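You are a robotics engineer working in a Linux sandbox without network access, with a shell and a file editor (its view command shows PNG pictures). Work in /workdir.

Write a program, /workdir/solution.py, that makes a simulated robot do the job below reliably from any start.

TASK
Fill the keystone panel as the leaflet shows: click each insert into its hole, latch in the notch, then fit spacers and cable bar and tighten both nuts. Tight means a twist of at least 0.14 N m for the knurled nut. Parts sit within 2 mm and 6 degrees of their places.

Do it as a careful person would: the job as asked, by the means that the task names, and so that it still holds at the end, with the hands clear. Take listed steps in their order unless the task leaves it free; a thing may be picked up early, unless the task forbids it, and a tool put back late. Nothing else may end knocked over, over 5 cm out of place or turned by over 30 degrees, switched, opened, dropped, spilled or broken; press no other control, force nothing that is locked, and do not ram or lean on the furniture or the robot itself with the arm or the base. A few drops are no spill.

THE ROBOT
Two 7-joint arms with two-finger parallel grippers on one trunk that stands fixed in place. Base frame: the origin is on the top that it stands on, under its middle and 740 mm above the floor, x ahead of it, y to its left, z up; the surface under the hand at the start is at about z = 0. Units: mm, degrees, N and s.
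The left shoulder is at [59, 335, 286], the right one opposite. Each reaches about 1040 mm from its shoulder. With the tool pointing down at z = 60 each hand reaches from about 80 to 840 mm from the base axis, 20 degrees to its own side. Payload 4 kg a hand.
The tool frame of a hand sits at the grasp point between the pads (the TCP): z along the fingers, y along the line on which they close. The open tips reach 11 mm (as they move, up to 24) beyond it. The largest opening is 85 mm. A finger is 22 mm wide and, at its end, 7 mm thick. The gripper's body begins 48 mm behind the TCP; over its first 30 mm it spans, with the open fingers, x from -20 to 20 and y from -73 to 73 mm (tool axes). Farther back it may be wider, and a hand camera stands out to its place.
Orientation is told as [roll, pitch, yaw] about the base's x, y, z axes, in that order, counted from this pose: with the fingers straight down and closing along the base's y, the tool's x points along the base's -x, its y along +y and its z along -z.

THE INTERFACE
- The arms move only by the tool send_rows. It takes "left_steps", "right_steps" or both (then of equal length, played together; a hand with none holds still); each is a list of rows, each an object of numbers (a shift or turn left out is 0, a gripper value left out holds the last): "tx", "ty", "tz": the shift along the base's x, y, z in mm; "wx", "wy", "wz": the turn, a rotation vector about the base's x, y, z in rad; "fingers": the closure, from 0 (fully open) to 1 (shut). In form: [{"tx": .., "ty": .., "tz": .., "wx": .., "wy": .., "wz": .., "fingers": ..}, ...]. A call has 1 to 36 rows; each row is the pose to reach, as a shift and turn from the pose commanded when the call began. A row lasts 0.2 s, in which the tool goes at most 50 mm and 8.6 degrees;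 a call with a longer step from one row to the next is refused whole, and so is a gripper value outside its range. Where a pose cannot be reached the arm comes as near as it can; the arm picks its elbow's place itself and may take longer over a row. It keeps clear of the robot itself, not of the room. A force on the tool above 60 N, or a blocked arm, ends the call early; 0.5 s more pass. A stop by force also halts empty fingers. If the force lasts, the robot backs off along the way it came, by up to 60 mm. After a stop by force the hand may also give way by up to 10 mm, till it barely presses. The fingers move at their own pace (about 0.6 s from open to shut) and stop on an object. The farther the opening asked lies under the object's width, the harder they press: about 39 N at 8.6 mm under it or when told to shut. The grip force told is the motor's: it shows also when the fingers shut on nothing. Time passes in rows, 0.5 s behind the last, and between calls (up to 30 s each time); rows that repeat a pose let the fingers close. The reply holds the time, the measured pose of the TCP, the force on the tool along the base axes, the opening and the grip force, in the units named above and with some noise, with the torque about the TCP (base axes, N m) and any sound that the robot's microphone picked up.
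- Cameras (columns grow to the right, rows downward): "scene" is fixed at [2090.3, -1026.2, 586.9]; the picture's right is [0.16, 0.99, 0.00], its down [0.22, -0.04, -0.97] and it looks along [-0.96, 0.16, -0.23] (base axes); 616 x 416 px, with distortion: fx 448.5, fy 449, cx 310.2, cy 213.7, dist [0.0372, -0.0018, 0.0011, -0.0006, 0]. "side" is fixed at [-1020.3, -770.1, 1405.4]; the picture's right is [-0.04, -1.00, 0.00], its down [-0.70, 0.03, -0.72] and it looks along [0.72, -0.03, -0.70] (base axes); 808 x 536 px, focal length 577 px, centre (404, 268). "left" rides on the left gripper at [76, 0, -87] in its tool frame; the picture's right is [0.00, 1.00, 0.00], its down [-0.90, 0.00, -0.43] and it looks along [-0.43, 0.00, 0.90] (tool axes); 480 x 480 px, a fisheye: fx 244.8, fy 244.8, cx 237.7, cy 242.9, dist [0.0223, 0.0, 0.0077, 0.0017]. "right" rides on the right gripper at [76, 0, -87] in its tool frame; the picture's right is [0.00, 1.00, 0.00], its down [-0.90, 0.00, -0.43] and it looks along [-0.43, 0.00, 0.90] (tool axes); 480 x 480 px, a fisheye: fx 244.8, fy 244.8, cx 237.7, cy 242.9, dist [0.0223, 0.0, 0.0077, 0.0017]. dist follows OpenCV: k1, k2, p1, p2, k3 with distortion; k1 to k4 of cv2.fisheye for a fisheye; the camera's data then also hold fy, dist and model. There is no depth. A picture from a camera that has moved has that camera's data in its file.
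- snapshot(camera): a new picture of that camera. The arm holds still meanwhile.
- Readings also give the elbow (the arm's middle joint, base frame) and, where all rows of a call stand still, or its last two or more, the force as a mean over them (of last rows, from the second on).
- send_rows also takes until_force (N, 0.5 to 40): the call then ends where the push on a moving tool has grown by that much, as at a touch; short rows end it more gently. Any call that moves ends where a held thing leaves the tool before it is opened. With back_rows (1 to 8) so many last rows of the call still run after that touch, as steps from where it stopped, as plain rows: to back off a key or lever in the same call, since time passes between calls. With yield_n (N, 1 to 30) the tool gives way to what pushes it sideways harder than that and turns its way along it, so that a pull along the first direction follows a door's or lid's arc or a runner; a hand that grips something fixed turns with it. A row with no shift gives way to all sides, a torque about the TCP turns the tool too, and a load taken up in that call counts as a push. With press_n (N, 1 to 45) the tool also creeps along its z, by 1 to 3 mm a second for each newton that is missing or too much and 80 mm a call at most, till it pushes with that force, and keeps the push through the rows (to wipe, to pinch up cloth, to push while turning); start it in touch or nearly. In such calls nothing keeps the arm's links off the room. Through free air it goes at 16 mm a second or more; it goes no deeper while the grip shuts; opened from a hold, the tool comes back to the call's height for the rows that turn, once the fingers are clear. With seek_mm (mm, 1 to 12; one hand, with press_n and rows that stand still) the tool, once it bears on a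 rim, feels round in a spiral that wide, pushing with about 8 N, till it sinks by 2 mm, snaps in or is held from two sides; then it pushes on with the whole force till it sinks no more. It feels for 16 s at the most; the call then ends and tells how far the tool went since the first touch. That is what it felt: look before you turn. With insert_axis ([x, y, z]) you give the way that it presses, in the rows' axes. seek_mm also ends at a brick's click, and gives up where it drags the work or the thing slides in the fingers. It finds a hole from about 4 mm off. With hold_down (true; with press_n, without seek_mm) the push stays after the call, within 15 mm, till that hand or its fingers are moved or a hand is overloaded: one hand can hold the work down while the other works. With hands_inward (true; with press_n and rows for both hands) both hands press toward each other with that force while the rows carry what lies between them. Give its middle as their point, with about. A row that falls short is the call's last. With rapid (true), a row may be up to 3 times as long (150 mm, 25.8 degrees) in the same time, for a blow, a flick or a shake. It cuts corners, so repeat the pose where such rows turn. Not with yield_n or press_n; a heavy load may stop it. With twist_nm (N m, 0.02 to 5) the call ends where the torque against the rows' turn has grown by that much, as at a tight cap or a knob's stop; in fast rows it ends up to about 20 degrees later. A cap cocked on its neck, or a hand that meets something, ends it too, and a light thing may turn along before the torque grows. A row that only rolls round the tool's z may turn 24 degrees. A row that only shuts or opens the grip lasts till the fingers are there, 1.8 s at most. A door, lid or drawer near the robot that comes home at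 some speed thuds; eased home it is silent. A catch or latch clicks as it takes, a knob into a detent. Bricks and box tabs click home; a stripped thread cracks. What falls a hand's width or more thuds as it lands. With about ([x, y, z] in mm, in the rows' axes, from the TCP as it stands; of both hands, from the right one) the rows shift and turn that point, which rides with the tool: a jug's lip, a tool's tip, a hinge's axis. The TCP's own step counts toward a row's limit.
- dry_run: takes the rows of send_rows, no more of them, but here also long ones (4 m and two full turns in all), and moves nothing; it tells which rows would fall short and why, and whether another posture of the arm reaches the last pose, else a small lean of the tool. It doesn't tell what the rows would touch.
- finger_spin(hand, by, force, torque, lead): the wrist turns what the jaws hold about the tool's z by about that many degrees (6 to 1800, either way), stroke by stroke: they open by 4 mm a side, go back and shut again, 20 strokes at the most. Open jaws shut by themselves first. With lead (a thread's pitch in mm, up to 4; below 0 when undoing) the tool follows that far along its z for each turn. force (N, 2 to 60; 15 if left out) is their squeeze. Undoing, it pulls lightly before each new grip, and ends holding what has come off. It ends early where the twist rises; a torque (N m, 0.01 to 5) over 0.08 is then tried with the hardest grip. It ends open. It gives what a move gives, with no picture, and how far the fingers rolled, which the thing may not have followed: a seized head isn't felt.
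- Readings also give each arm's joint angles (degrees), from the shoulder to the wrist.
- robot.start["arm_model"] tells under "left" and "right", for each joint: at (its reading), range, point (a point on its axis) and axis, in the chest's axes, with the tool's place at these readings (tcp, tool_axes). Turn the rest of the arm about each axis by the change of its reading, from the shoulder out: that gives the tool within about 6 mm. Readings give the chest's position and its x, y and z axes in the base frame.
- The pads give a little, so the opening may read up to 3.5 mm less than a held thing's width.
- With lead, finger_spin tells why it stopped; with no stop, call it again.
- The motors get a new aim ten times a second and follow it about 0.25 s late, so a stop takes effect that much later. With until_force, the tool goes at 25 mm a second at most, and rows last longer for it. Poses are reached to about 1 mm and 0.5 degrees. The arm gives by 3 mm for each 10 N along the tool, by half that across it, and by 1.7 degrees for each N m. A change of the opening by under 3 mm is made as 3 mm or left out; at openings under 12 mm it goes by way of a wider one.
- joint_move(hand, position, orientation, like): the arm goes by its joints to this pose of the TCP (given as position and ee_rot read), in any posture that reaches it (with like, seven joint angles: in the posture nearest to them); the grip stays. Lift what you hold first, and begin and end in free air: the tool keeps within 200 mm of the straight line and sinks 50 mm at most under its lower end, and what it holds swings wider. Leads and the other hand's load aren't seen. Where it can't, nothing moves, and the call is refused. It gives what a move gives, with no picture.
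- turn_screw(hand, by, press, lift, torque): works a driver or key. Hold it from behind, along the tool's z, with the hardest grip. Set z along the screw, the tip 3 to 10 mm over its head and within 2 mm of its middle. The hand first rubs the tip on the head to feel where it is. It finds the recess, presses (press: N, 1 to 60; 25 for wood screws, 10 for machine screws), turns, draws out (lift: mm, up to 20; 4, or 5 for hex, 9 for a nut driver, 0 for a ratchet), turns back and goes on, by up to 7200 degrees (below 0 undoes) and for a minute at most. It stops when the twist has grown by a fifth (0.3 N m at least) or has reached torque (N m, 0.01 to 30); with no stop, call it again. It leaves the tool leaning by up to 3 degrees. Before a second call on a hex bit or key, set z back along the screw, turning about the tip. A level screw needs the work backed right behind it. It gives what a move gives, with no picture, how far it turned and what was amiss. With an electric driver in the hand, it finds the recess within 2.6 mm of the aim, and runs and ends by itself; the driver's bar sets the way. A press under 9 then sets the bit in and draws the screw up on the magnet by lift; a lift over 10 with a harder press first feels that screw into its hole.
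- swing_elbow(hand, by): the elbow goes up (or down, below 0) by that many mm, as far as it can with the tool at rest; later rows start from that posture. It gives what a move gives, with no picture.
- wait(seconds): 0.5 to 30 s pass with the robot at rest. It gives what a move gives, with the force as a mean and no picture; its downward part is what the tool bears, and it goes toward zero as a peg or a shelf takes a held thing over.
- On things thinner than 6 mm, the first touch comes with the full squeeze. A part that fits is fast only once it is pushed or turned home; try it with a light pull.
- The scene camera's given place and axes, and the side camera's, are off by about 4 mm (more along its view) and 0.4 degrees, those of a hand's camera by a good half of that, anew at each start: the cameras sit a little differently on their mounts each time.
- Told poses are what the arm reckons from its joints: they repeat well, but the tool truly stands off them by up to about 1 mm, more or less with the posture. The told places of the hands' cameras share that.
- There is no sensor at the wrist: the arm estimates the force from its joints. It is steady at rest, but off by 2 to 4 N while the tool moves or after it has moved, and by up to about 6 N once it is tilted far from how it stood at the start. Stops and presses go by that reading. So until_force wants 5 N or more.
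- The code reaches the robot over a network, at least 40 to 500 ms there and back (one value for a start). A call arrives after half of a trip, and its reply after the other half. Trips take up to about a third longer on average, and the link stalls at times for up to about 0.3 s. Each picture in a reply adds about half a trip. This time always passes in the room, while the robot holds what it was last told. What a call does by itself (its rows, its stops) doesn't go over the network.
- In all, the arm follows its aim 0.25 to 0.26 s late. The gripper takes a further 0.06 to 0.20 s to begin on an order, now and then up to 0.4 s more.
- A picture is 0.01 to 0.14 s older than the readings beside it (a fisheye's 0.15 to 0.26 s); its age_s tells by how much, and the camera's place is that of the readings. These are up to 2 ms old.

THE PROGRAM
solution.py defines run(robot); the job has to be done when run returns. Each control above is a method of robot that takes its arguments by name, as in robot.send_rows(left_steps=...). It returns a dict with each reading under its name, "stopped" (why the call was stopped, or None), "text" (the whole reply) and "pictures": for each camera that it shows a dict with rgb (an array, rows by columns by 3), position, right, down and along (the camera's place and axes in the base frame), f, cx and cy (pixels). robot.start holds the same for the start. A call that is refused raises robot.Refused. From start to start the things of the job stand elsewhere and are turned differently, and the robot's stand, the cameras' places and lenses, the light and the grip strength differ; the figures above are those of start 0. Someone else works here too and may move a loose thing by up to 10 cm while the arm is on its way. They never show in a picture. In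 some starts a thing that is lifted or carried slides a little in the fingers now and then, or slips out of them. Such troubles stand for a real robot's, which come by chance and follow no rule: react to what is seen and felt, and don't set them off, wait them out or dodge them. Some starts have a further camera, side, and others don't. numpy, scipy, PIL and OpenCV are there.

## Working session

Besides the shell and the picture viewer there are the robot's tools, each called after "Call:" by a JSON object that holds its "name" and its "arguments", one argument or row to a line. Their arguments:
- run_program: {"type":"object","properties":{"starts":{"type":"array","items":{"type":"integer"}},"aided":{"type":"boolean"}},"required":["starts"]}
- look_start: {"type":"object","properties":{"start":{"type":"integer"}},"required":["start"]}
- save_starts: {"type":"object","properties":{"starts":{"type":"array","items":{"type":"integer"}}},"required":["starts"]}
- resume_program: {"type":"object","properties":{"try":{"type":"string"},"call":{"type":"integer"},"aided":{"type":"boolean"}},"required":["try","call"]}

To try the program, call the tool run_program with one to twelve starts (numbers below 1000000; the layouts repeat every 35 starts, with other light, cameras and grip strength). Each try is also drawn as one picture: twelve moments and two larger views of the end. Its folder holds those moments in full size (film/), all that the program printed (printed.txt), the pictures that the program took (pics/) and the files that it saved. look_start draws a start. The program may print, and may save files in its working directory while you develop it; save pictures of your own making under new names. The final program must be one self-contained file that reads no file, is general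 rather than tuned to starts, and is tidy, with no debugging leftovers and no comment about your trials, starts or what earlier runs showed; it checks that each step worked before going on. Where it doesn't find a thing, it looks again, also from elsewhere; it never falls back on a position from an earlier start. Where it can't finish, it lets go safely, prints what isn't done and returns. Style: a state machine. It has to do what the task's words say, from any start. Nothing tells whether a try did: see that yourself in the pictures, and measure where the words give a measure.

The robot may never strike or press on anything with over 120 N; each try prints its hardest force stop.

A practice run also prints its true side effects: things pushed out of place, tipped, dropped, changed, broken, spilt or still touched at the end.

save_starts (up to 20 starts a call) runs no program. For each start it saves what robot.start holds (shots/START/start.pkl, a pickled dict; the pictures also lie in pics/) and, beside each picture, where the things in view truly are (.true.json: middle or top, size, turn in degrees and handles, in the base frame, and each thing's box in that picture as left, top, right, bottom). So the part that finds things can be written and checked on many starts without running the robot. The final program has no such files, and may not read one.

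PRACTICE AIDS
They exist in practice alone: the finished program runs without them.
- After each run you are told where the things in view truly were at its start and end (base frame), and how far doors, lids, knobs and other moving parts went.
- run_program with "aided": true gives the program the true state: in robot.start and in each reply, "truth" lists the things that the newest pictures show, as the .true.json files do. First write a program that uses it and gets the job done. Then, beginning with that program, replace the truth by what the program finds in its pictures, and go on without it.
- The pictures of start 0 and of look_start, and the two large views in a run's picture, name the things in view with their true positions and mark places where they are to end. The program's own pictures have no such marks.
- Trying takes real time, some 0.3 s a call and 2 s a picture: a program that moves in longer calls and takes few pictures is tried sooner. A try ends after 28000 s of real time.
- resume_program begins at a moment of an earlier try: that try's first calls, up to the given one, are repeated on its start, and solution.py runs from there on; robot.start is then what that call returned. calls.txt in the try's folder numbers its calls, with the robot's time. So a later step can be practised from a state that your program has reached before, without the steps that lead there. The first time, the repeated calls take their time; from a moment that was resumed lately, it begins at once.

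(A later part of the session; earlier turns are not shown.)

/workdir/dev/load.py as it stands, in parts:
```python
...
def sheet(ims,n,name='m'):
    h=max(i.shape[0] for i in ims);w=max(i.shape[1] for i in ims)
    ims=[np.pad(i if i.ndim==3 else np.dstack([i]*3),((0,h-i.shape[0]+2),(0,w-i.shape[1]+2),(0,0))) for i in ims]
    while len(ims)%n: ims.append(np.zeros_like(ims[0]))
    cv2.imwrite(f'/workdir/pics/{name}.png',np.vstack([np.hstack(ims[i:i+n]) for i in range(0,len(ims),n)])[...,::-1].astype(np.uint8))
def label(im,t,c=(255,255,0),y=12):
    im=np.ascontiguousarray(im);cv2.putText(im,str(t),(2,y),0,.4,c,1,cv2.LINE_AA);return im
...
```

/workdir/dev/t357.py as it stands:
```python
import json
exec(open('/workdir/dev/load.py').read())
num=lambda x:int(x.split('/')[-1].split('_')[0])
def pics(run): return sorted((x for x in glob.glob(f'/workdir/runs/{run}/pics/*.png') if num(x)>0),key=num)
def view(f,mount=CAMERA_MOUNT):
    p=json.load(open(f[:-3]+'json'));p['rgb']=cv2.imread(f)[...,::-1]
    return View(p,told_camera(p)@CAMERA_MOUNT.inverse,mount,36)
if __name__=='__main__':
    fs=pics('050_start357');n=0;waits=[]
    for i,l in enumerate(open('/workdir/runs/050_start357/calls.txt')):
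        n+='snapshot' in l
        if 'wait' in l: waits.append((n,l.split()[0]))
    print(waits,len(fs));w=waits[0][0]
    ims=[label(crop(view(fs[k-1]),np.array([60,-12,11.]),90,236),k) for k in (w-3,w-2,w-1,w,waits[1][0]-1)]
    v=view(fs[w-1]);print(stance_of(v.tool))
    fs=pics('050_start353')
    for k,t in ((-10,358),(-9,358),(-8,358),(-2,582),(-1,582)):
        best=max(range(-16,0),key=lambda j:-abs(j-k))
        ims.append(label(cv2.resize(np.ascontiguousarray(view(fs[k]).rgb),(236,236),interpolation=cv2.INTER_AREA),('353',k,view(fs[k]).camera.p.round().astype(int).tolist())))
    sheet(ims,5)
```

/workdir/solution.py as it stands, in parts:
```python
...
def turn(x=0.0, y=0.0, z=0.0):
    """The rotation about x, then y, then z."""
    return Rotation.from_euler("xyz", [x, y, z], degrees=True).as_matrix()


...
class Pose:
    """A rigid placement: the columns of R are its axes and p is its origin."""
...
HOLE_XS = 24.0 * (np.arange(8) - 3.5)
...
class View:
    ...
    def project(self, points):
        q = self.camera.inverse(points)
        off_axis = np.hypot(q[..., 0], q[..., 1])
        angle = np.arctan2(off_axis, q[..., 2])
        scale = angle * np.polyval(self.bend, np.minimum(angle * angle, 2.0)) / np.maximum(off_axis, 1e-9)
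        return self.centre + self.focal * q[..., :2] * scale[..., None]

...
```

Call:
{"name": "run_program", "arguments": {
  "starts": [385,389,391,393,396,400,404,410,413,415,418,532]
}}

```text
start 385: the program ran to its end; ended at 1807 s after 1136 calls; force stops 0; side effects: none; picture: runs/053_start385/film.png
truly, at the start (base frame, mm): bar spacer middle [295.0, -22.0, 34.0], turned 97.0 degrees; bar spacer middle [521.0, -56.0, 34.0], turned -178.0 degrees; cable bar middle [370.0, 36.0, 26.0], turned 0.0 degrees; panel jack middle [542.0, 37.0, 23.0], turned -103.0 degrees; panel jack middle [178.0, -194.0, 9.0], turned -28.0 degrees; panel jack middle [230.0, -26.0, 31.0], turned 12.0 degrees; coax coupler middle [398.0, -26.0, 31.0], turned -5.0 degrees; panel jack middle [55.0, -123.0, 9.0], turned -136.0 degrees; panel jack middle [606.0, -100.0, 23.0], turned -150.0 degrees; panel jack middle [173.0, 0.0, 23.0], turned 107.0 degrees; blanking insert middle [310.0, -154.0, 9.0], turned -54.0 degrees; knurled nut middle [491.0, -186.0, 8.0], turned 101.0 degrees; knurled nut middle [527.0, -25.0, 22.0], turned 179.0 degrees; keystone panel leaflet middle [357.0, 178.0, 133.0], turned -1.0 degrees; keystone panel middle [370.0, -100.0, 41.0], turned 0.0 degrees; panel work board middle [370.0, -38.0, 14.0], turned 0.0 degrees
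truly, at the end (base frame, mm): bar spacer middle [257.0, -99.0, 36.0], turned 81.0 degrees; bar spacer middle [481.0, -100.0, 36.0], turned -158.0 degrees; cable bar middle [369.0, -100.0, 59.0], turned 0.0 degrees; panel jack middle [286.0, -100.0, 32.0], turned 0.0 degrees; panel jack middle [310.0, -100.0, 32.0], turned 0.0 degrees; panel jack middle [334.0, -100.0, 32.0], turned -1.0 degrees; coax coupler middle [358.0, -100.0, 32.0], turned -1.0 degrees; panel jack middle [382.0, -100.0, 32.0], turned 0.0 degrees; panel jack middle [406.0, -100.0, 32.0], turned 0.0 degrees; panel jack middle [430.0, -101.0, 32.0], turned 1.0 degrees; blanking insert middle [454.0, -101.0, 26.0], turned 0.0 degrees; knurled nut middle [258.0, -99.0, 69.0], turned 105.0 degrees; knurled nut middle [482.0, -101.0, 69.0], turned 150.0 degrees; panel work board middle [370.0, -38.0, 14.0], turned 0.0 degrees; keystone panel middle [370.0, -100.0, 41.0], turned 0.0 degrees; keystone panel leaflet middle [357.0, 178.0, 133.0], turned -1.0 degrees
SET_DOWN: the right arm was stopped: stopped in row 8 (right hand): the held thing left the tool; the commanded pose is now the measured one
SET_DOWN: the left arm was stopped: stopped in row 9 (left hand): the held thing left the tool; the commanded pose is now the measured one
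PICK: the left arm was stopped as it rose: stopped in row 5 (left hand): the held thing left the tool; the commanded pose is now the measured one
ALIGN: the nut slid in the fingers
The panel is filled and both nuts are tight.

start 389: the program ran to its end; ended at 1957 s after 998 calls; force stops 0; side effects: none; picture: runs/053_start389/film.png
truly, at the start (base frame, mm): bar spacer middle [551.0, -200.0, 20.0], turned 29.0 degrees; bar spacer middle [606.0, -159.0, 6.0], turned -177.0 degrees; cable bar middle [420.0, 36.0, 26.0], turned 0.0 degrees; panel jack middle [760.0, -58.0, 9.0], turned 19.0 degrees; panel jack middle [260.0, 42.0, 23.0], turned 16.0 degrees; panel jack middle [280.0, -26.0, 31.0], turned 12.0 degrees; coax coupler middle [448.0, -26.0, 31.0], turned -5.0 degrees; panel jack middle [143.0, -89.0, 23.0], turned 80.0 degrees; panel jack middle [630.0, 10.0, 23.0], turned 92.0 degrees; panel jack middle [197.0, -149.0, 17.0], turned -90.0 degrees; blanking insert middle [179.0, -197.0, 9.0], turned -49.0 degrees; knurled nut middle [699.0, -188.0, 8.0], turned -169.0 degrees; knurled nut middle [770.0, -19.0, 8.0], turned -61.0 degrees; keystone panel leaflet middle [391.0, 197.0, 133.0], turned 5.0 degrees; keystone panel middle [420.0, -100.0, 41.0], turned 0.0 degrees; panel work board middle [420.0, -38.0, 14.0], turned 0.0 degrees
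truly, at the end (base frame, mm): bar spacer middle [308.0, -99.0, 36.0], turned 59.0 degrees; bar spacer middle [532.0, -101.0, 36.0], turned -142.0 degrees; cable bar middle [420.0, -100.0, 59.0], turned 0.0 degrees; panel jack middle [336.0, -100.0, 32.0], turned -1.0 degrees; panel jack middle [360.0, -100.0, 32.0], turned 0.0 degrees; panel jack middle [384.0, -100.0, 32.0], turned 0.0 degrees; coax coupler middle [408.0, -100.0, 32.0], turned 0.0 degrees; panel jack middle [432.0, -100.0, 32.0], turned 0.0 degrees; panel jack middle [456.0, -101.0, 32.0], turned -1.0 degrees; panel jack middle [480.0, -101.0, 32.0], turned 0.0 degrees; blanking insert middle [504.0, -101.0, 26.0], turned -1.0 degrees; knurled nut middle [308.0, -99.0, 69.0], turned -164.0 degrees; knurled nut middle [532.0, -101.0, 69.0], turned -38.0 degrees; panel work board middle [420.0, -38.0, 14.0], turned 0.0 degrees; keystone panel middle [420.0, -100.0, 41.0], turned 0.0 degrees; keystone panel leaflet middle [391.0, 197.0, 133.0], turned 5.0 degrees
SET_DOWN: the right arm was stopped: stopped in row 14 (right hand): the held thing left the tool; the commanded pose is now the measured one
The panel is filled and both nuts are tight.

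start 391: the program ran to its end; ended at 1710 s after 885 calls; force stops 0; side effects: none; picture: runs/053_start391/film.png
truly, at the start (base frame, mm): bar spacer middle [623.0, 50.0, 34.0], turned -95.0 degrees; bar spacer middle [738.0, 53.0, 34.0], turned -135.0 degrees; cable bar middle [470.0, 36.0, 26.0], turned 0.0 degrees; panel jack middle [413.0, -210.0, 9.0], turned -16.0 degrees; panel jack middle [188.0, -36.0, 23.0], turned 177.0 degrees; panel jack middle [330.0, -26.0, 31.0], turned 12.0 degrees; coax coupler middle [498.0, -26.0, 31.0], turned -5.0 degrees; panel jack middle [127.0, -111.0, 9.0], turned 35.0 degrees; panel jack middle [714.0, -7.0, 23.0], turned -141.0 degrees; panel jack middle [675.0, -1.0, 23.0], turned -114.0 degrees; blanking insert middle [549.0, -1.0, 23.0], turned 90.0 degrees; knurled nut middle [646.0, -163.0, 8.0], turned 168.0 degrees; knurled nut middle [700.0, -148.0, 9.0], turned -151.0 degrees; keystone panel leaflet middle [432.0, 177.0, 133.0], turned -1.0 degrees; panel work board middle [470.0, -38.0, 14.0], turned 0.0 degrees; keystone panel middle [470.0, -100.0, 41.0], turned 0.0 degrees
truly, at the end (base frame, mm): bar spacer middle [358.0, -99.0, 36.0], turned -64.0 degrees; bar spacer middle [582.0, -100.0, 36.0], turned -134.0 degrees; cable bar middle [471.0, -99.0, 59.0], turned 0.0 degrees; panel jack middle [386.0, -100.0, 32.0], turned 0.0 degrees; panel jack middle [410.0, -100.0, 32.0], turned 0.0 degrees; panel jack middle [434.0, -100.0, 33.0], turned 1.0 degrees; coax coupler middle [458.0, -100.0, 32.0], turned 0.0 degrees; panel jack middle [482.0, -100.0, 32.0], turned 0.0 degrees; panel jack middle [506.0, -100.0, 32.0], turned 0.0 degrees; panel jack middle [530.0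, -100.0, 33.0], turned 0.0 degrees; blanking insert middle [554.0, -100.0, 26.0], turned 0.0 degrees; knurled nut middle [358.0, -100.0, 69.0], turned 163.0 degrees; knurled nut middle [582.0, -99.0, 69.0], turned -136.0 degrees; keystone panel middle [470.0, -100.0, 41.0], turned 0.0 degrees; panel work board middle [470.0, -38.0, 14.0], turned 0.0 degrees; keystone panel leaflet middle [432.0, 177.0, 133.0], turned -1.0 degrees
The panel is filled and both nuts are tight.

start 393: the program ran to its end; ended at 1581 s after 886 calls; force stops 0; side effects: none; picture: runs/053_start393/film.png
truly, at the start (base frame, mm): bar spacer middle [615.0, -38.0, 34.0], turned -78.0 degrees; bar spacer middle [577.0, -157.0, 20.0], turned 77.0 degrees; cable bar middle [420.0, 36.0, 26.0], turned 0.0 degrees; panel jack middle [483.0, -157.0, 9.0], turned 4.0 degrees; panel jack middle [181.0, -163.0, 10.0], turned -148.0 degrees; panel jack middle [280.0, -26.0, 31.0], turned 12.0 degrees; coax coupler middle [448.0, -26.0, 31.0], turned -5.0 degrees; panel jack middle [241.0, 15.0, 23.0], turned -116.0 degrees; panel jack middle [727.0, -37.0, 9.0], turned 68.0 degrees; panel jack middle [159.0, 26.0, 23.0], turned -48.0 degrees; blanking insert middle [109.0, -76.0, 9.0], turned -76.0 degrees; knurled nut middle [637.0, -189.0, 8.0], turned -40.0 degrees; knurled nut middle [653.0, -41.0, 22.0], turned -105.0 degrees; keystone panel leaflet middle [395.0, 184.0, 133.0], turned -1.0 degrees; keystone panel middle [420.0, -100.0, 41.0], turned 0.0 degrees; panel work board middle [420.0, -38.0, 14.0], turned 0.0 degrees
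truly, at the end (base frame, mm): bar spacer middle [531.0, -101.0, 36.0], turned -81.0 degrees; bar spacer middle [307.0, -99.0, 36.0], turned 106.0 degrees; cable bar middle [420.0, -100.0, 59.0], turned 0.0 degrees; panel jack middle [336.0, -100.0, 32.0], turned -1.0 degrees; panel jack middle [360.0, -100.0, 32.0], turned 0.0 degrees; panel jack middle [384.0, -100.0, 32.0], turned 0.0 degrees; coax coupler middle [408.0, -100.0, 32.0], turned -1.0 degrees; panel jack middle [432.0, -100.0, 32.0], turned -1.0 degrees; panel jack middle [456.0, -101.0, 32.0], turned -1.0 degrees; panel jack middle [480.0, -101.0, 32.0], turned -1.0 degrees; blanking insert middle [504.0, -101.0, 26.0], turned 0.0 degrees; knurled nut middle [308.0, -99.0, 69.0], turned -41.0 degrees; knurled nut middle [532.0, -101.0, 69.0], turned -124.0 degrees; keystone panel middle [420.0, -100.0, 41.0], turned 0.0 degrees; panel work board middle [420.0, -38.0, 14.0], turned 0.0 degrees; keystone panel leaflet middle [395.0, 184.0, 133.0], turned -1.0 degrees
truly, parts that move: brown shipping carton back bottom flap turns from 90 (shut) to 0 (open) degrees: 0 at the start, 0 to 0 on the way, 0 at the end; brown shipping carton left bottom flap turns from 90 (shut) to 0 (open) degrees: 0 at the start, 0 to 0 on the way, 0 at the end; brown shipping carton front bottom flap turns from 90 (shut) to 0 (open) degrees: 0 at the start, 0 to 0 on the way, 0 at the end; brown shipping carton right bottom flap turns from 90 (shut) to 0 (open) degrees: -0 at the start, -0 to -0 on the way, -0 at the end
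The panel is filled and both nuts are tight.

start 396: the program ran to its end; ended at 1845 s after 1228 calls; force stops 0; side effects: none; picture: runs/053_start396/film.png
truly, at the start (base frame, mm): bar spacer middle [586.0, -11.0, 34.0], turned 100.0 degrees; bar spacer middle [781.0, -27.0, 6.0], turned 96.0 degrees; cable bar middle [470.0, 36.0, 26.0], turned 0.0 degrees; panel jack middle [717.0, 43.0, 23.0], turned 49.0 degrees; panel jack middle [323.0, -170.0, 9.0], turned 11.0 degrees; panel jack middle [330.0, -26.0, 31.0], turned 12.0 degrees; coax coupler middle [498.0, -26.0, 31.0], turned -5.0 degrees; panel jack middle [211.0, -54.0, 23.0], turned -16.0 degrees; panel jack middle [517.0, -202.0, 9.0], turned -64.0 degrees; panel jack middle [172.0, -100.0, 18.0], turned -178.0 degrees; blanking insert middle [220.0, -96.0, 23.0], turned -22.0 degrees; knurled nut middle [633.0, -151.0, 8.0], turned -81.0 degrees; knurled nut middle [647.0, -3.0, 22.0], turned 28.0 degrees; keystone panel leaflet middle [463.0, 184.0, 133.0], turned -1.0 degrees; keystone panel middle [470.0, -100.0, 41.0], turned 0.0 degrees; panel work board middle [470.0, -38.0, 14.0], turned 0.0 degrees
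truly, at the end (base frame, mm): bar spacer middle [358.0, -100.0, 36.0], turned 80.0 degrees; bar spacer middle [581.0, -101.0, 36.0], turned -68.0 degrees; cable bar middle [469.0, -100.0, 59.0], turned -1.0 degrees; panel jack middle [386.0, -100.0, 32.0], turned -1.0 degrees; panel jack middle [410.0, -100.0, 32.0], turned -1.0 degrees; panel jack middle [434.0, -100.0, 32.0], turned 0.0 degrees; coax coupler middle [458.0, -100.0, 32.0], turned 0.0 degrees; panel jack middle [482.0, -100.0, 32.0], turned 0.0 degrees; panel jack middle [506.0, -100.0, 32.0], turned 0.0 degrees; panel jack middle [530.0, -101.0, 32.0], turned 0.0 degrees; blanking insert middle [554.0, -101.0, 26.0], turned 0.0 degrees; knurled nut middle [358.0, -99.0, 69.0], turned -82.0 degrees; knurled nut middle [582.0, -101.0, 69.0], turned 2.0 degrees; keystone panel middle [470.0, -100.0, 41.0], turned 0.0 degrees; panel work board middle [470.0, -38.0, 14.0], turned 0.0 degrees; keystone panel leaflet middle [463.0, 184.0, 133.0], turned -1.0 degrees
SET_DOWN: the right arm was stopped: stopped in row 10 (right hand): the held thing left the tool; the commanded pose is now the measured one
SET_DOWN: the right arm was stopped: stopped in row 14 (right hand): the held thing left the tool; the commanded pose is now the measured one
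ALIGN: the right arm was stopped: stopped in row 9 (right hand): the held thing left the tool; the commanded pose is now the measured one
ALIGN: the right arm was stopped: stopped in row 8 (right hand): the held thing left the tool; the commanded pose is now the measured one
The panel is filled and both nuts are tight.

start 400: the program ran to its end; ended at 1806 s after 1119 calls; force stops 0; side effects: none; picture: runs/053_start400/film.png
truly, at the start (base frame, mm): bar spacer middle [745.0, -195.0, 20.0], turned 143.0 degrees; bar spacer middle [650.0, -120.0, 34.0], turned -43.0 degrees; cable bar middle [470.0, 36.0, 26.0], turned 0.0 degrees; panel jack middle [674.0, -45.0, 23.0], turned 54.0 degrees; panel jack middle [381.0, -34.0, 23.0], turned -60.0 degrees; panel jack middle [330.0, -26.0, 31.0], turned 12.0 degrees; coax coupler middle [498.0, -26.0, 31.0], turned -5.0 degrees; panel jack middle [556.0, -174.0, 9.0], turned 67.0 degrees; panel jack middle [285.0, 15.0, 23.0], turned 20.0 degrees; panel jack middle [605.0, -208.0, 9.0], turned 89.0 degrees; blanking insert middle [259.0, -165.0, 9.0], turned -133.0 degrees; knurled nut middle [671.0, 38.0, 22.0], turned -15.0 degrees; knurled nut middle [732.0, 43.0, 22.0], turned -72.0 degrees; keystone panel leaflet middle [478.0, 180.0, 133.0], turned -1.0 degrees; keystone panel middle [470.0, -100.0, 41.0], turned 0.0 degrees; panel work board middle [470.0, -38.0, 14.0], turned 0.0 degrees
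truly, at the end (base frame, mm): bar spacer middle [582.0, -101.0, 36.0], turned 154.0 degrees; bar spacer middle [358.0, -100.0, 36.0], turned -22.0 degrees; cable bar middle [470.0, -100.0, 59.0], turned 0.0 degrees; panel jack middle [386.0, -100.0, 32.0], turned 0.0 degrees; panel jack middle [410.0, -100.0, 32.0], turned 0.0 degrees; panel jack middle [433.0, -100.0, 32.0], turned 1.0 degrees; coax coupler middle [458.0, -100.0, 32.0], turned -1.0 degrees; panel jack middle [482.0, -100.0, 32.0], turned -2.0 degrees; panel jack middle [506.0, -100.0, 32.0], turned 0.0 degrees; panel jack middle [530.0, -100.0, 32.0], turned -1.0 degrees; blanking insert middle [554.0, -100.0, 26.0], turned 0.0 degrees; knurled nut middle [358.0, -99.0, 69.0], turned -168.0 degrees; knurled nut middle [582.0, -100.0, 69.0], turned -62.0 degrees; keystone panel middle [470.0, -100.0, 41.0], turned 0.0 degrees; panel work board middle [470.0, -38.0, 14.0], turned 0.0 degrees; keystone panel leaflet middle [478.0, 180.0, 133.0], turned -1.0 degrees
ALIGN: the right arm was stopped: stopped in row 12 (right hand): the held thing left the tool; the commanded pose is now the measured one
TIGHTEN: the nut did not come tight
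The panel is filled and both nuts are tight.

start 404: the program ran to its end; ended at 1582 s after 862 calls; force stops 0; side effects: none; picture: runs/053_start404/film.png
truly, at the start (base frame, mm): bar spacer middle [462.0, 4.0, 34.0], turned -69.0 degrees; bar spacer middle [781.0, 37.0, 6.0], turned 90.0 degrees; cable bar middle [470.0, 36.0, 26.0], turned 0.0 degrees; panel jack middle [677.0, 8.0, 23.0], turned -121.0 degrees; panel jack middle [178.0, -181.0, 9.0], turned 135.0 degrees; panel jack middle [330.0, -26.0, 31.0], turned 12.0 degrees; coax coupler middle [498.0, -26.0, 31.0], turned -5.0 degrees; panel jack middle [278.0, -27.0, 23.0], turned -160.0 degrees; panel jack middle [294.0, -156.0, 17.0], turned -161.0 degrees; panel jack middle [273.0, -73.0, 23.0], turned 87.0 degrees; blanking insert middle [189.0, -67.0, 23.0], turned -127.0 degrees; knurled nut middle [739.0, -96.0, 22.0], turned 101.0 degrees; knurled nut middle [748.0, -197.0, 8.0], turned -47.0 degrees; keystone panel leaflet middle [441.0, 199.0, 133.0], turned 3.0 degrees; keystone panel middle [470.0, -100.0, 41.0], turned 0.0 degrees; panel work board middle [470.0, -38.0, 14.0], turned 0.0 degrees
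truly, at the end (base frame, mm): bar spacer middle [358.0, -99.0, 36.0], turned -69.0 degrees; bar spacer middle [583.0, -100.0, 36.0], turned -6.0 degrees; cable bar middle [471.0, -99.0, 59.0], turned 0.0 degrees; panel jack middle [386.0, -100.0, 32.0], turned 0.0 degrees; panel jack middle [410.0, -100.0, 32.0], turned 0.0 degrees; panel jack middle [434.0, -100.0, 33.0], turned 0.0 degrees; coax coupler middle [458.0, -100.0, 32.0], turned 0.0 degrees; panel jack middle [482.0, -100.0, 32.0], turned -1.0 degrees; panel jack middle [506.0, -101.0, 32.0], turned 0.0 degrees; panel jack middle [530.0, -101.0, 32.0], turned 0.0 degrees; blanking insert middle [554.0, -101.0, 26.0], turned 0.0 degrees; knurled nut middle [358.0, -99.0, 69.0], turned 159.0 degrees; knurled nut middle [582.0, -101.0, 69.0], turned -59.0 degrees; panel work board middle [470.0, -38.0, 14.0], turned 0.0 degrees; keystone panel middle [470.0, -100.0, 41.0], turned 0.0 degrees; keystone panel leaflet middle [441.0, 199.0, 133.0], turned 3.0 degrees
The panel is filled and both nuts are tight.

start 410: the program ran to its end; ended at 2094 s after 1280 calls; force stops 0; side effects: none; picture: runs/053_start410/film.png
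truly, at the start (base frame, mm): bar spacer middle [400.0, -367.0, 34.0], turned -152.0 degrees; bar spacer middle [519.0, -523.0, 34.0], turned 133.0 degrees; cable bar middle [393.0, -271.0, 26.0], turned -45.0 degrees; panel jack middle [575.0, -440.0, 23.0], turned -36.0 degrees; panel jack middle [158.0, -111.0, 23.0], turned 21.0 degrees; panel jack middle [250.0, -217.0, 31.0], turned -33.0 degrees; coax coupler middle [369.0, -335.0, 31.0], turned -50.0 degrees; panel jack middle [150.0, -302.0, 17.0], turned -131.0 degrees; panel jack middle [544.0, -576.0, 10.0], turned -54.0 degrees; panel jack middle [54.0, -143.0, 9.0], turned 179.0 degrees; blanking insert middle [307.0, -296.0, 23.0], turned -61.0 degrees; knurled nut middle [523.0, -443.0, 22.0], turned 47.0 degrees; knurled nut middle [294.0, -518.0, 8.0], turned -66.0 degrees; keystone panel leaflet middle [488.0, -177.0, 133.0], turned -45.0 degrees; keystone panel middle [297.0, -368.0, 41.0], turned -45.0 degrees; panel work board middle [341.0, -324.0, 14.0], turned -45.0 degrees
truly, at the end (base frame, mm): bar spacer middle [218.0, -288.0, 36.0], turned 171.0 degrees; bar spacer middle [376.0, -447.0, 36.0], turned 134.0 degrees; cable bar middle [298.0, -368.0, 59.0], turned -45.0 degrees; panel jack middle [238.0, -308.0, 32.0], turned -45.0 degrees; panel jack middle [255.0, -325.0, 32.0], turned -45.0 degrees; panel jack middle [272.0, -342.0, 32.0], turned -45.0 degrees; coax coupler middle [289.0, -360.0, 32.0], turned -45.0 degrees; panel jack middle [306.0, -377.0, 32.0], turned -45.0 degrees; panel jack middle [322.0, -394.0, 32.0], turned -45.0 degrees; panel jack middle [339.0, -411.0, 33.0], turned -45.0 degrees; blanking insert middle [356.0, -428.0, 26.0], turned -45.0 degrees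; knurled nut middle [376.0, -448.0, 69.0], turned 27.0 degrees; knurled nut middle [219.0, -288.0, 69.0], turned -23.0 degrees; panel work board middle [341.0, -324.0, 14.0], turned -45.0 degrees; keystone panel middle [297.0, -368.0, 41.0], turned -45.0 degrees; keystone panel leaflet middle [488.0, -177.0, 133.0], turned -45.0 degrees
SET_DOWN: the right arm was stopped: stopped in row 22 (right hand): the held thing left the tool; the commanded pose is now the measured one
SET_DOWN: the right arm was stopped: stopped in row 8 (right hand): the held thing left the tool; the commanded pose is now the measured one
ALIGN: the purple jack slid in the fingers
ALIGN: the blanking insert slid in the fingers
ALIGN: the right arm was stopped: stopped in row 8 (right hand): the held thing left the tool; the commanded pose is now the measured one
The panel is filled and both nuts are tight.

start 413: the program ran to its end; ended at 1692 s after 969 calls; force stops 0; side effects: none; picture: runs/053_start413/film.png
truly, at the start (base frame, mm): bar spacer middle [727.0, -54.0, 20.0], turned -17.0 degrees; bar spacer middle [666.0, -169.0, 6.0], turned -60.0 degrees; cable bar middle [420.0, 36.0, 26.0], turned 0.0 degrees; panel jack middle [613.0, -204.0, 9.0], turned -44.0 degrees; panel jack middle [167.0, -49.0, 23.0], turned 102.0 degrees; panel jack middle [280.0, -26.0, 31.0], turned 12.0 degrees; coax coupler middle [448.0, -26.0, 31.0], turned -5.0 degrees; panel jack middle [374.0, -15.0, 23.0], turned 33.0 degrees; panel jack middle [639.0, -62.0, 23.0], turned 173.0 degrees; panel jack middle [436.0, -158.0, 9.0], turned -96.0 degrees; blanking insert middle [330.0, -50.0, 23.0], turned -15.0 degrees; knurled nut middle [620.0, 47.0, 22.0], turned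 55.0 degrees; knurled nut middle [666.0, -190.0, 8.0], turned 95.0 degrees; keystone panel leaflet middle [392.0, 195.0, 133.0], turned -7.0 degrees; keystone panel middle [420.0, -100.0, 41.0], turned 0.0 degrees; panel work board middle [420.0, -38.0, 14.0], turned 0.0 degrees
truly, at the end (base frame, mm): bar spacer middle [532.0, -100.0, 36.0], turned -18.0 degrees; bar spacer middle [308.0, -99.0, 36.0], turned 1.0 degrees; cable bar middle [420.0, -100.0, 59.0], turned 0.0 degrees; panel jack middle [336.0, -100.0, 32.0], turned 0.0 degrees; panel jack middle [360.0, -100.0, 32.0], turned -1.0 degrees; panel jack middle [384.0, -100.0, 33.0], turned 0.0 degrees; coax coupler middle [408.0, -100.0, 32.0], turned 0.0 degrees; panel jack middle [432.0, -100.0, 32.0], turned 0.0 degrees; panel jack middle [456.0, -100.0, 32.0], turned 0.0 degrees; panel jack middle [480.0, -100.0, 32.0], turned 0.0 degrees; blanking insert middle [504.0, -101.0, 26.0], turned 0.0 degrees; knurled nut middle [308.0, -99.0, 69.0], turned 45.0 degrees; knurled nut middle [532.0, -101.0, 69.0], turned 88.0 degrees; panel work board middle [420.0, -38.0, 14.0], turned 0.0 degrees; keystone panel middle [420.0, -100.0, 41.0], turned 0.0 degrees; keystone panel leaflet middle [392.0, 195.0, 133.0], turned -7.0 degrees
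The panel is filled and both nuts are tight.

start 415: the program ran to its end; ended at 1583 s after 1001 calls; force stops 0; side effects: none; picture: runs/053_start415/film.png
truly, at the start (base frame, mm): bar spacer middle [586.0, -395.0, 34.0], turned 102.0 degrees; bar spacer middle [350.0, -486.0, 20.0], turned -135.0 degrees; cable bar middle [393.0, -201.0, 26.0], turned -45.0 degrees; panel jack middle [308.0, -381.0, 9.0], turned -48.0 degrees; panel jack middle [42.0, -142.0, 9.0], turned -112.0 degrees; panel jack middle [250.0, -146.0, 31.0], turned -33.0 degrees; coax coupler middle [369.0, -265.0, 31.0], turned -50.0 degrees; panel jack middle [90.0, -186.0, 9.0], turned -82.0 degrees; panel jack middle [399.0, -509.0, 9.0], turned 166.0 degrees; panel jack middle [78.0, -81.0, 17.0], turned 75.0 degrees; blanking insert middle [154.0, -91.0, 23.0], turned -85.0 degrees; knurled nut middle [418.0, -455.0, 22.0], turned -141.0 degrees; knurled nut middle [317.0, -464.0, 8.0], turned -6.0 degrees; keystone panel leaflet middle [501.0, -101.0, 133.0], turned -43.0 degrees; panel work board middle [341.0, -253.0, 14.0], turned -45.0 degrees; keystone panel middle [297.0, -297.0, 41.0], turned -45.0 degrees
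truly, at the end (base frame, mm): bar spacer middle [375.0, -376.0, 36.0], turned 101.0 degrees; bar spacer middle [218.0, -218.0, 36.0], turned -59.0 degrees; cable bar middle [296.0, -297.0, 59.0], turned -45.0 degrees; panel jack middle [237.0, -237.0, 33.0], turned -46.0 degrees; panel jack middle [254.0, -254.0, 32.0], turned -45.0 degrees; panel jack middle [271.0, -271.0, 32.0], turned -46.0 degrees; coax coupler middle [288.0, -288.0, 32.0], turned -45.0 degrees; panel jack middle [305.0, -305.0, 32.0], turned -46.0 degrees; panel jack middle [322.0, -323.0, 32.0], turned -46.0 degrees; panel jack middle [339.0, -340.0, 32.0], turned -46.0 degrees; blanking insert middle [356.0, -357.0, 26.0], turned -45.0 degrees; knurled nut middle [375.0, -376.0, 69.0], turned -165.0 degrees; knurled nut middle [218.0, -217.0, 69.0], turned 20.0 degrees; panel work board middle [341.0, -253.0, 14.0], turned -45.0 degrees; keystone panel middle [297.0, -297.0, 41.0], turned -45.0 degrees; keystone panel leaflet middle [501.0, -101.0, 133.0], turned -43.0 degrees
The panel is filled and both nuts are tight.

start 418: the program ran to its end; ended at 1623 s after 1015 calls; force stops 0; side effects: none; picture: runs/053_start418/film.png
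truly, at the start (base frame, mm): bar spacer middle [668.0, -145.0, 20.0], turned 104.0 degrees; bar spacer middle [784.0, -59.0, 6.0], turned -91.0 degrees; cable bar middle [470.0, 36.0, 26.0], turned 0.0 degrees; panel jack middle [655.0, -40.0, 23.0], turned -55.0 degrees; panel jack middle [282.0, 31.0, 23.0], turned 55.0 degrees; panel jack middle [330.0, -26.0, 31.0], turned 12.0 degrees; coax coupler middle [498.0, -26.0, 31.0], turned -5.0 degrees; panel jack middle [434.0, -151.0, 9.0], turned -11.0 degrees; panel jack middle [542.0, -176.0, 9.0], turned -82.0 degrees; panel jack middle [219.0, -42.0, 23.0], turned -108.0 degrees; blanking insert middle [161.0, -108.0, 9.0], turned 63.0 degrees; knurled nut middle [787.0, -100.0, 8.0], turned -131.0 degrees; knurled nut middle [730.0, -89.0, 22.0], turned -81.0 degrees; keystone panel leaflet middle [461.0, 193.0, 133.0], turned 5.0 degrees; panel work board middle [470.0, -38.0, 14.0], turned 0.0 degrees; keystone panel middle [470.0, -100.0, 41.0], turned 0.0 degrees
truly, at the end (base frame, mm): bar spacer middle [358.0, -99.0, 36.0], turned 121.0 degrees; bar spacer middle [582.0, -101.0, 36.0], turned 125.0 degrees; cable bar middle [470.0, -99.0, 59.0], turned 0.0 degrees; panel jack middle [386.0, -100.0, 32.0], turned -1.0 degrees; panel jack middle [410.0, -100.0, 32.0], turned 0.0 degrees; panel jack middle [434.0, -100.0, 32.0], turned 0.0 degrees; coax coupler middle [458.0, -100.0, 32.0], turned 0.0 degrees; panel jack middle [482.0, -100.0, 33.0], turned -1.0 degrees; panel jack middle [506.0, -101.0, 33.0], turned 0.0 degrees; panel jack middle [530.0, -101.0, 32.0], turned 0.0 degrees; blanking insert middle [554.0, -101.0, 26.0], turned -1.0 degrees; knurled nut middle [582.0, -101.0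, 69.0], turned -121.0 degrees; knurled nut middle [358.0, -99.0, 69.0], turned -79.0 degrees; panel work board middle [470.0, -38.0, 14.0], turned 0.0 degrees; keystone panel middle [470.0, -100.0, 41.0], turned 0.0 degrees; keystone panel leaflet middle [461.0, 193.0, 133.0], turned 5.0 degrees
PICK: the red jack has moved
ALIGN: the purple jack slid in the fingers
The panel is filled and both nuts are tight.

start 532: the program ran to its end; ended at 1550 s after 875 calls; force stops 0; side effects: none; picture: runs/053_start532/film.png
truly, at the start (base frame, mm): bar spacer middle [449.0, -10.0, 34.0], turned -110.0 degrees; bar spacer middle [719.0, -13.0, 20.0], turned 96.0 degrees; cable bar middle [370.0, 36.0, 26.0], turned 0.0 degrees; panel jack middle [213.0, -162.0, 9.0], turned 135.0 degrees; panel jack middle [124.0, 47.0, 23.0], turned 130.0 degrees; panel jack middle [230.0, -26.0, 31.0], turned 12.0 degrees; coax coupler middle [398.0, -26.0, 31.0], turned -5.0 degrees; panel jack middle [438.0, -173.0, 9.0], turned -28.0 degrees; panel jack middle [197.0, 24.0, 23.0], turned -169.0 degrees; panel jack middle [484.0, -16.0, 23.0], turned 0.0 degrees; blanking insert middle [63.0, -12.0, 11.0], turned 150.0 degrees; knurled nut middle [714.0, -75.0, 8.0], turned -70.0 degrees; knurled nut middle [641.0, 5.0, 22.0], turned -153.0 degrees; keystone panel leaflet middle [370.0, 170.0, 133.0], turned 0.0 degrees; panel work board middle [370.0, -38.0, 14.0], turned 0.0 degrees; keystone panel middle [370.0, -100.0, 41.0], turned 0.0 degrees
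truly, at the end (base frame, mm): bar spacer middle [258.0, -99.0, 36.0], turned -96.0 degrees; bar spacer middle [482.0, -100.0, 36.0], turned 96.0 degrees; cable bar middle [370.0, -99.0, 59.0], turned 0.0 degrees; panel jack middle [286.0, -100.0, 32.0], turned -1.0 degrees; panel jack middle [310.0, -100.0, 32.0], turned 0.0 degrees; panel jack middle [334.0, -100.0, 32.0], turned -1.0 degrees; coax coupler middle [358.0, -100.0, 32.0], turned 0.0 degrees; panel jack middle [382.0, -100.0, 32.0], turned 0.0 degrees; panel jack middle [406.0, -100.0, 32.0], turned 0.0 degrees; panel jack middle [430.0, -101.0, 32.0], turned 0.0 degrees; blanking insert middle [454.0, -101.0, 26.0], turned 0.0 degrees; knurled nut middle [482.0, -101.0, 69.0], turned -90.0 degrees; knurled nut middle [258.0, -99.0, 69.0], turned -168.0 degrees; panel work board middle [370.0, -38.0, 14.0], turned 0.0 degrees; keystone panel middle [370.0, -100.0, 41.0], turned 0.0 degrees; keystone panel leaflet middle [370.0, 170.0, 133.0], turned 0.0 degrees
The panel is filled and both nuts are tight.
```

```bash
cd /workdir; cat > dev/t053.py <<'E'
exec(open('/workdir/dev/t357.py').read().split("if __name__")[0])
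P={385:(370,-100,0),389:(420,-100,0),391:(470,-100,0),393:(420,-100,0),396:(470,-100,0),400:(470,-100,0),404:(470,-100,0),410:(297,-368,-45),413:(420,-100,0),415:(297,-297,-45),418:(470,-100,0),532:(370,-100,0)}
ims=[]
for s,(x,y,a) in P.items():
    panel=Pose(turn(z=a),(x,y,0));fs=pics(f'053_start{s}');best=None
    xs,ys=np.meshgrid(np.linspace(-135,135,560),np.linspace(38,-38,158))
    pts=panel(np.stack([xs,ys,0*xs+40],-1).reshape(-1,3)).reshape(*xs.shape,3)
    row=panel(np.c_[HOLE_XS,0*HOLE_XS,0*HOLE_XS+40])
    for k in range(-45,0):
        v=view(fs[k]);uv=v.project(pts).astype(np.float32);c=v.project(row)
        if np.linalg.norm(c-240,axis=1).max()>215: continue
        im=cv2.remap(v.rgb,uv[...,0],uv[...,1],cv2.INTER_CUBIC)
        f=im.astype(float);sat=(f.max(2)-f.min(2))[50:110]
        score=min((sat[:,int((h+135)/270*560)-12:int((h+135)/270*560)+12]>35).mean() for h in HOLE_XS[[0,1,2,4,5,6]])+0.004*k
        if best is None or score>best[0]: best=(score,k,im)
    ims.append(label(best[2],(s,best[1])))
sheet(ims,2)
E
python3 dev/t053.py; grep -n -E "finger_spin|wait" runs/053_start400/calls.txt | tr '\n' ';'; grep -c "held thing left" runs/053_*/printed.txt | tr '\n' ' '; grep -c "slid in" runs/053_*/printed.txt | tr '\n' ' '; md5sum solution.py runs/053_start532/solution.py
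```

```text
686:686 944.5 s wait;893:893 1195.1 s finger_spin;895:895 1197.8 s wait;1040:1040 1445.3 s finger_spin;1042:1042 1516.3 s finger_spin;1044:1044 1555.4 s finger_spin;1107:1107 1687.7 s finger_spin;1109:1109 1758.4 s finger_spin;1111:1111 1797.3 s finger_spin;runs/053_start385/printed.txt:3 runs/053_start389/printed.txt:1 runs/053_start391/printed.txt:0 runs/053_start393/printed.txt:0 runs/053_start396/printed.txt:4 runs/053_start400/printed.txt:1 runs/053_start404/printed.txt:0 runs/053_start410/printed.txt:3 runs/053_start413/printed.txt:0 runs/053_start415/printed.txt:0 runs/053_start418/printed.txt:0 runs/053_start532/printed.txt:0 runs/053_start385/printed.txt:1 runs/053_start389/printed.txt:0 runs/053_start391/printed.txt:0 runs/053_start393/printed.txt:0 runs/053_start396/printed.txt:0 runs/053_start400/printed.txt:0 runs/053_start404/printed.txt:0 runs/053_start410/printed.txt:2 runs/053_start413/printed.txt:0 runs/053_start415/printed.txt:0 runs/053_start418/printed.txt:1 runs/053_start532/printed.txt:0 0f51b32d896444176429e3e144bc8783  solution.py
0f51b32d896444176429e3e144bc8783  runs/053_start532/solution.py
```

View /workdir/pics/m.png

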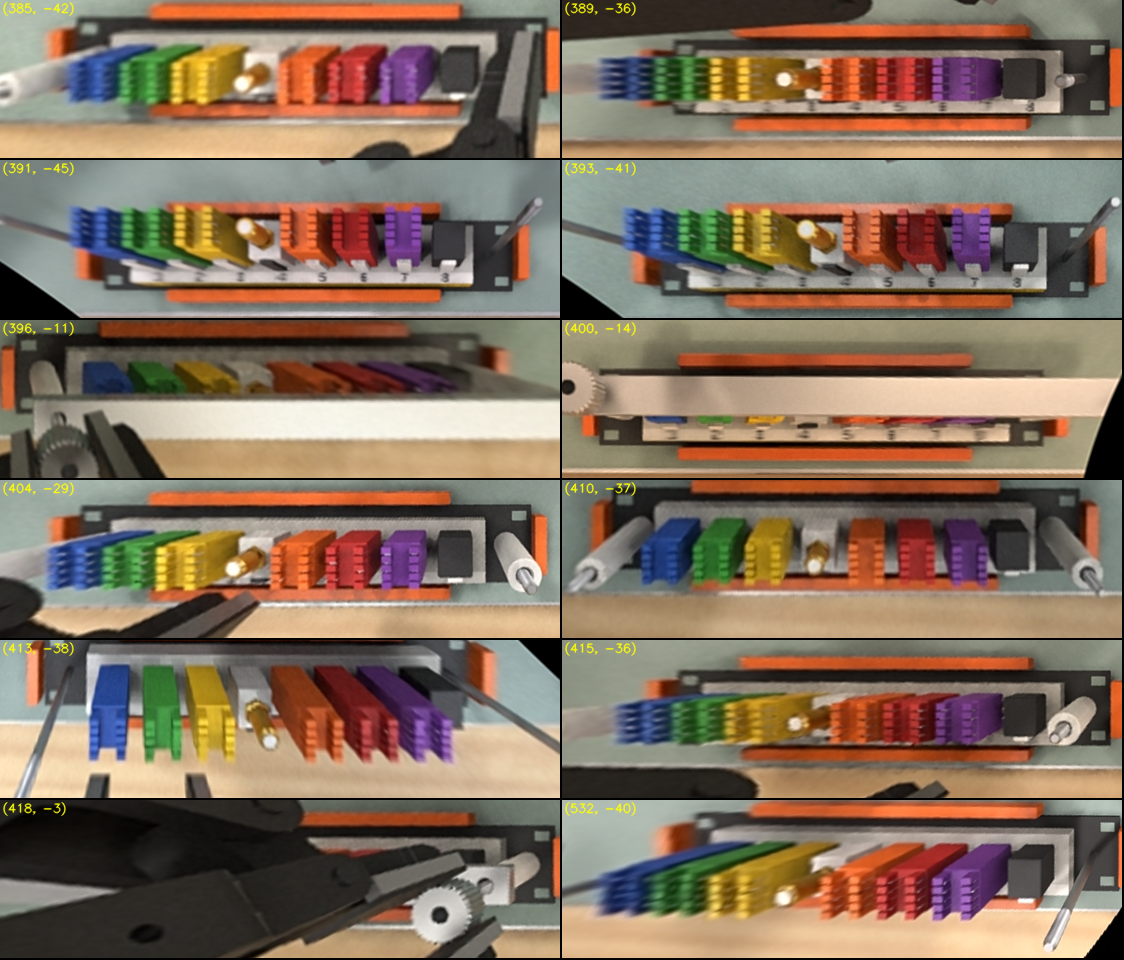

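```bash
cd /workdir; sed -e 's/^P={.*/P={400:(470,-100,0),418:(470,-100,0)}/' -e 's/range(-45,0)/range(-90,-25)/' -e 's/^sheet(ims,2)/fs=pics("053_start400");n=sum("snapshot" in l for l in open("runs\/053_start400\/calls.txt").readlines()[:893])\nfor ks in ((n-1,n+3,n+4),(n+8,n+9,n+10)): ims.append(np.hstack([label(crop(view(fs[k]),np.array([358,-100,55.]),110,186),k-n) for k in ks]))\nsheet(ims,2)/' dev/t053.py > dev/t053b.py; python3 dev/t053b.py; sed -n 886,898p runs/053_start400/calls.txt | tr '\n' ';'
```

```text
886 1167.1 s send_rows;887 1168.5 s send_rows;888 1169.7 s send_rows;889 1169.8 s snapshot;890 1171.1 s send_rows;891 1172.1 s send_rows;892 1174.1 s send_rows;893 1195.1 s finger_spin;894 1196.7 s send_rows;895 1197.8 s wait;896 1199.0 s send_rows;897 1199.2 s dry_run;898 1203.2 s send_rows;
```

View /workdir/pics/m.png

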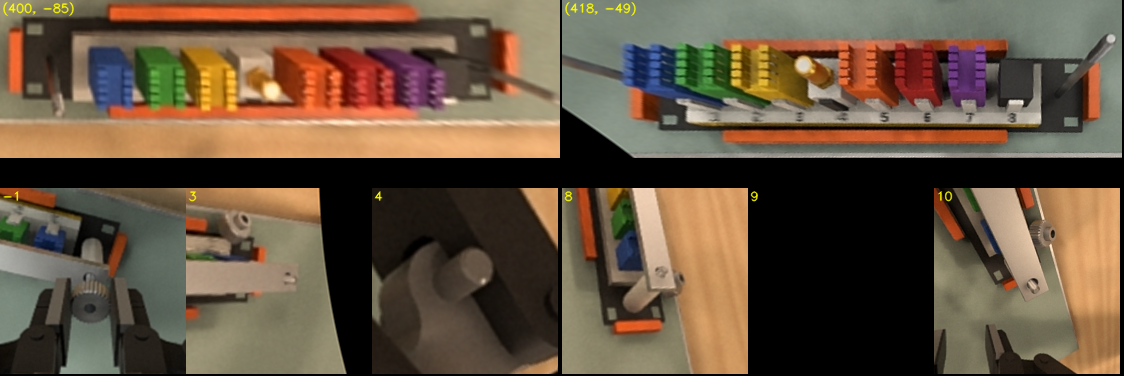

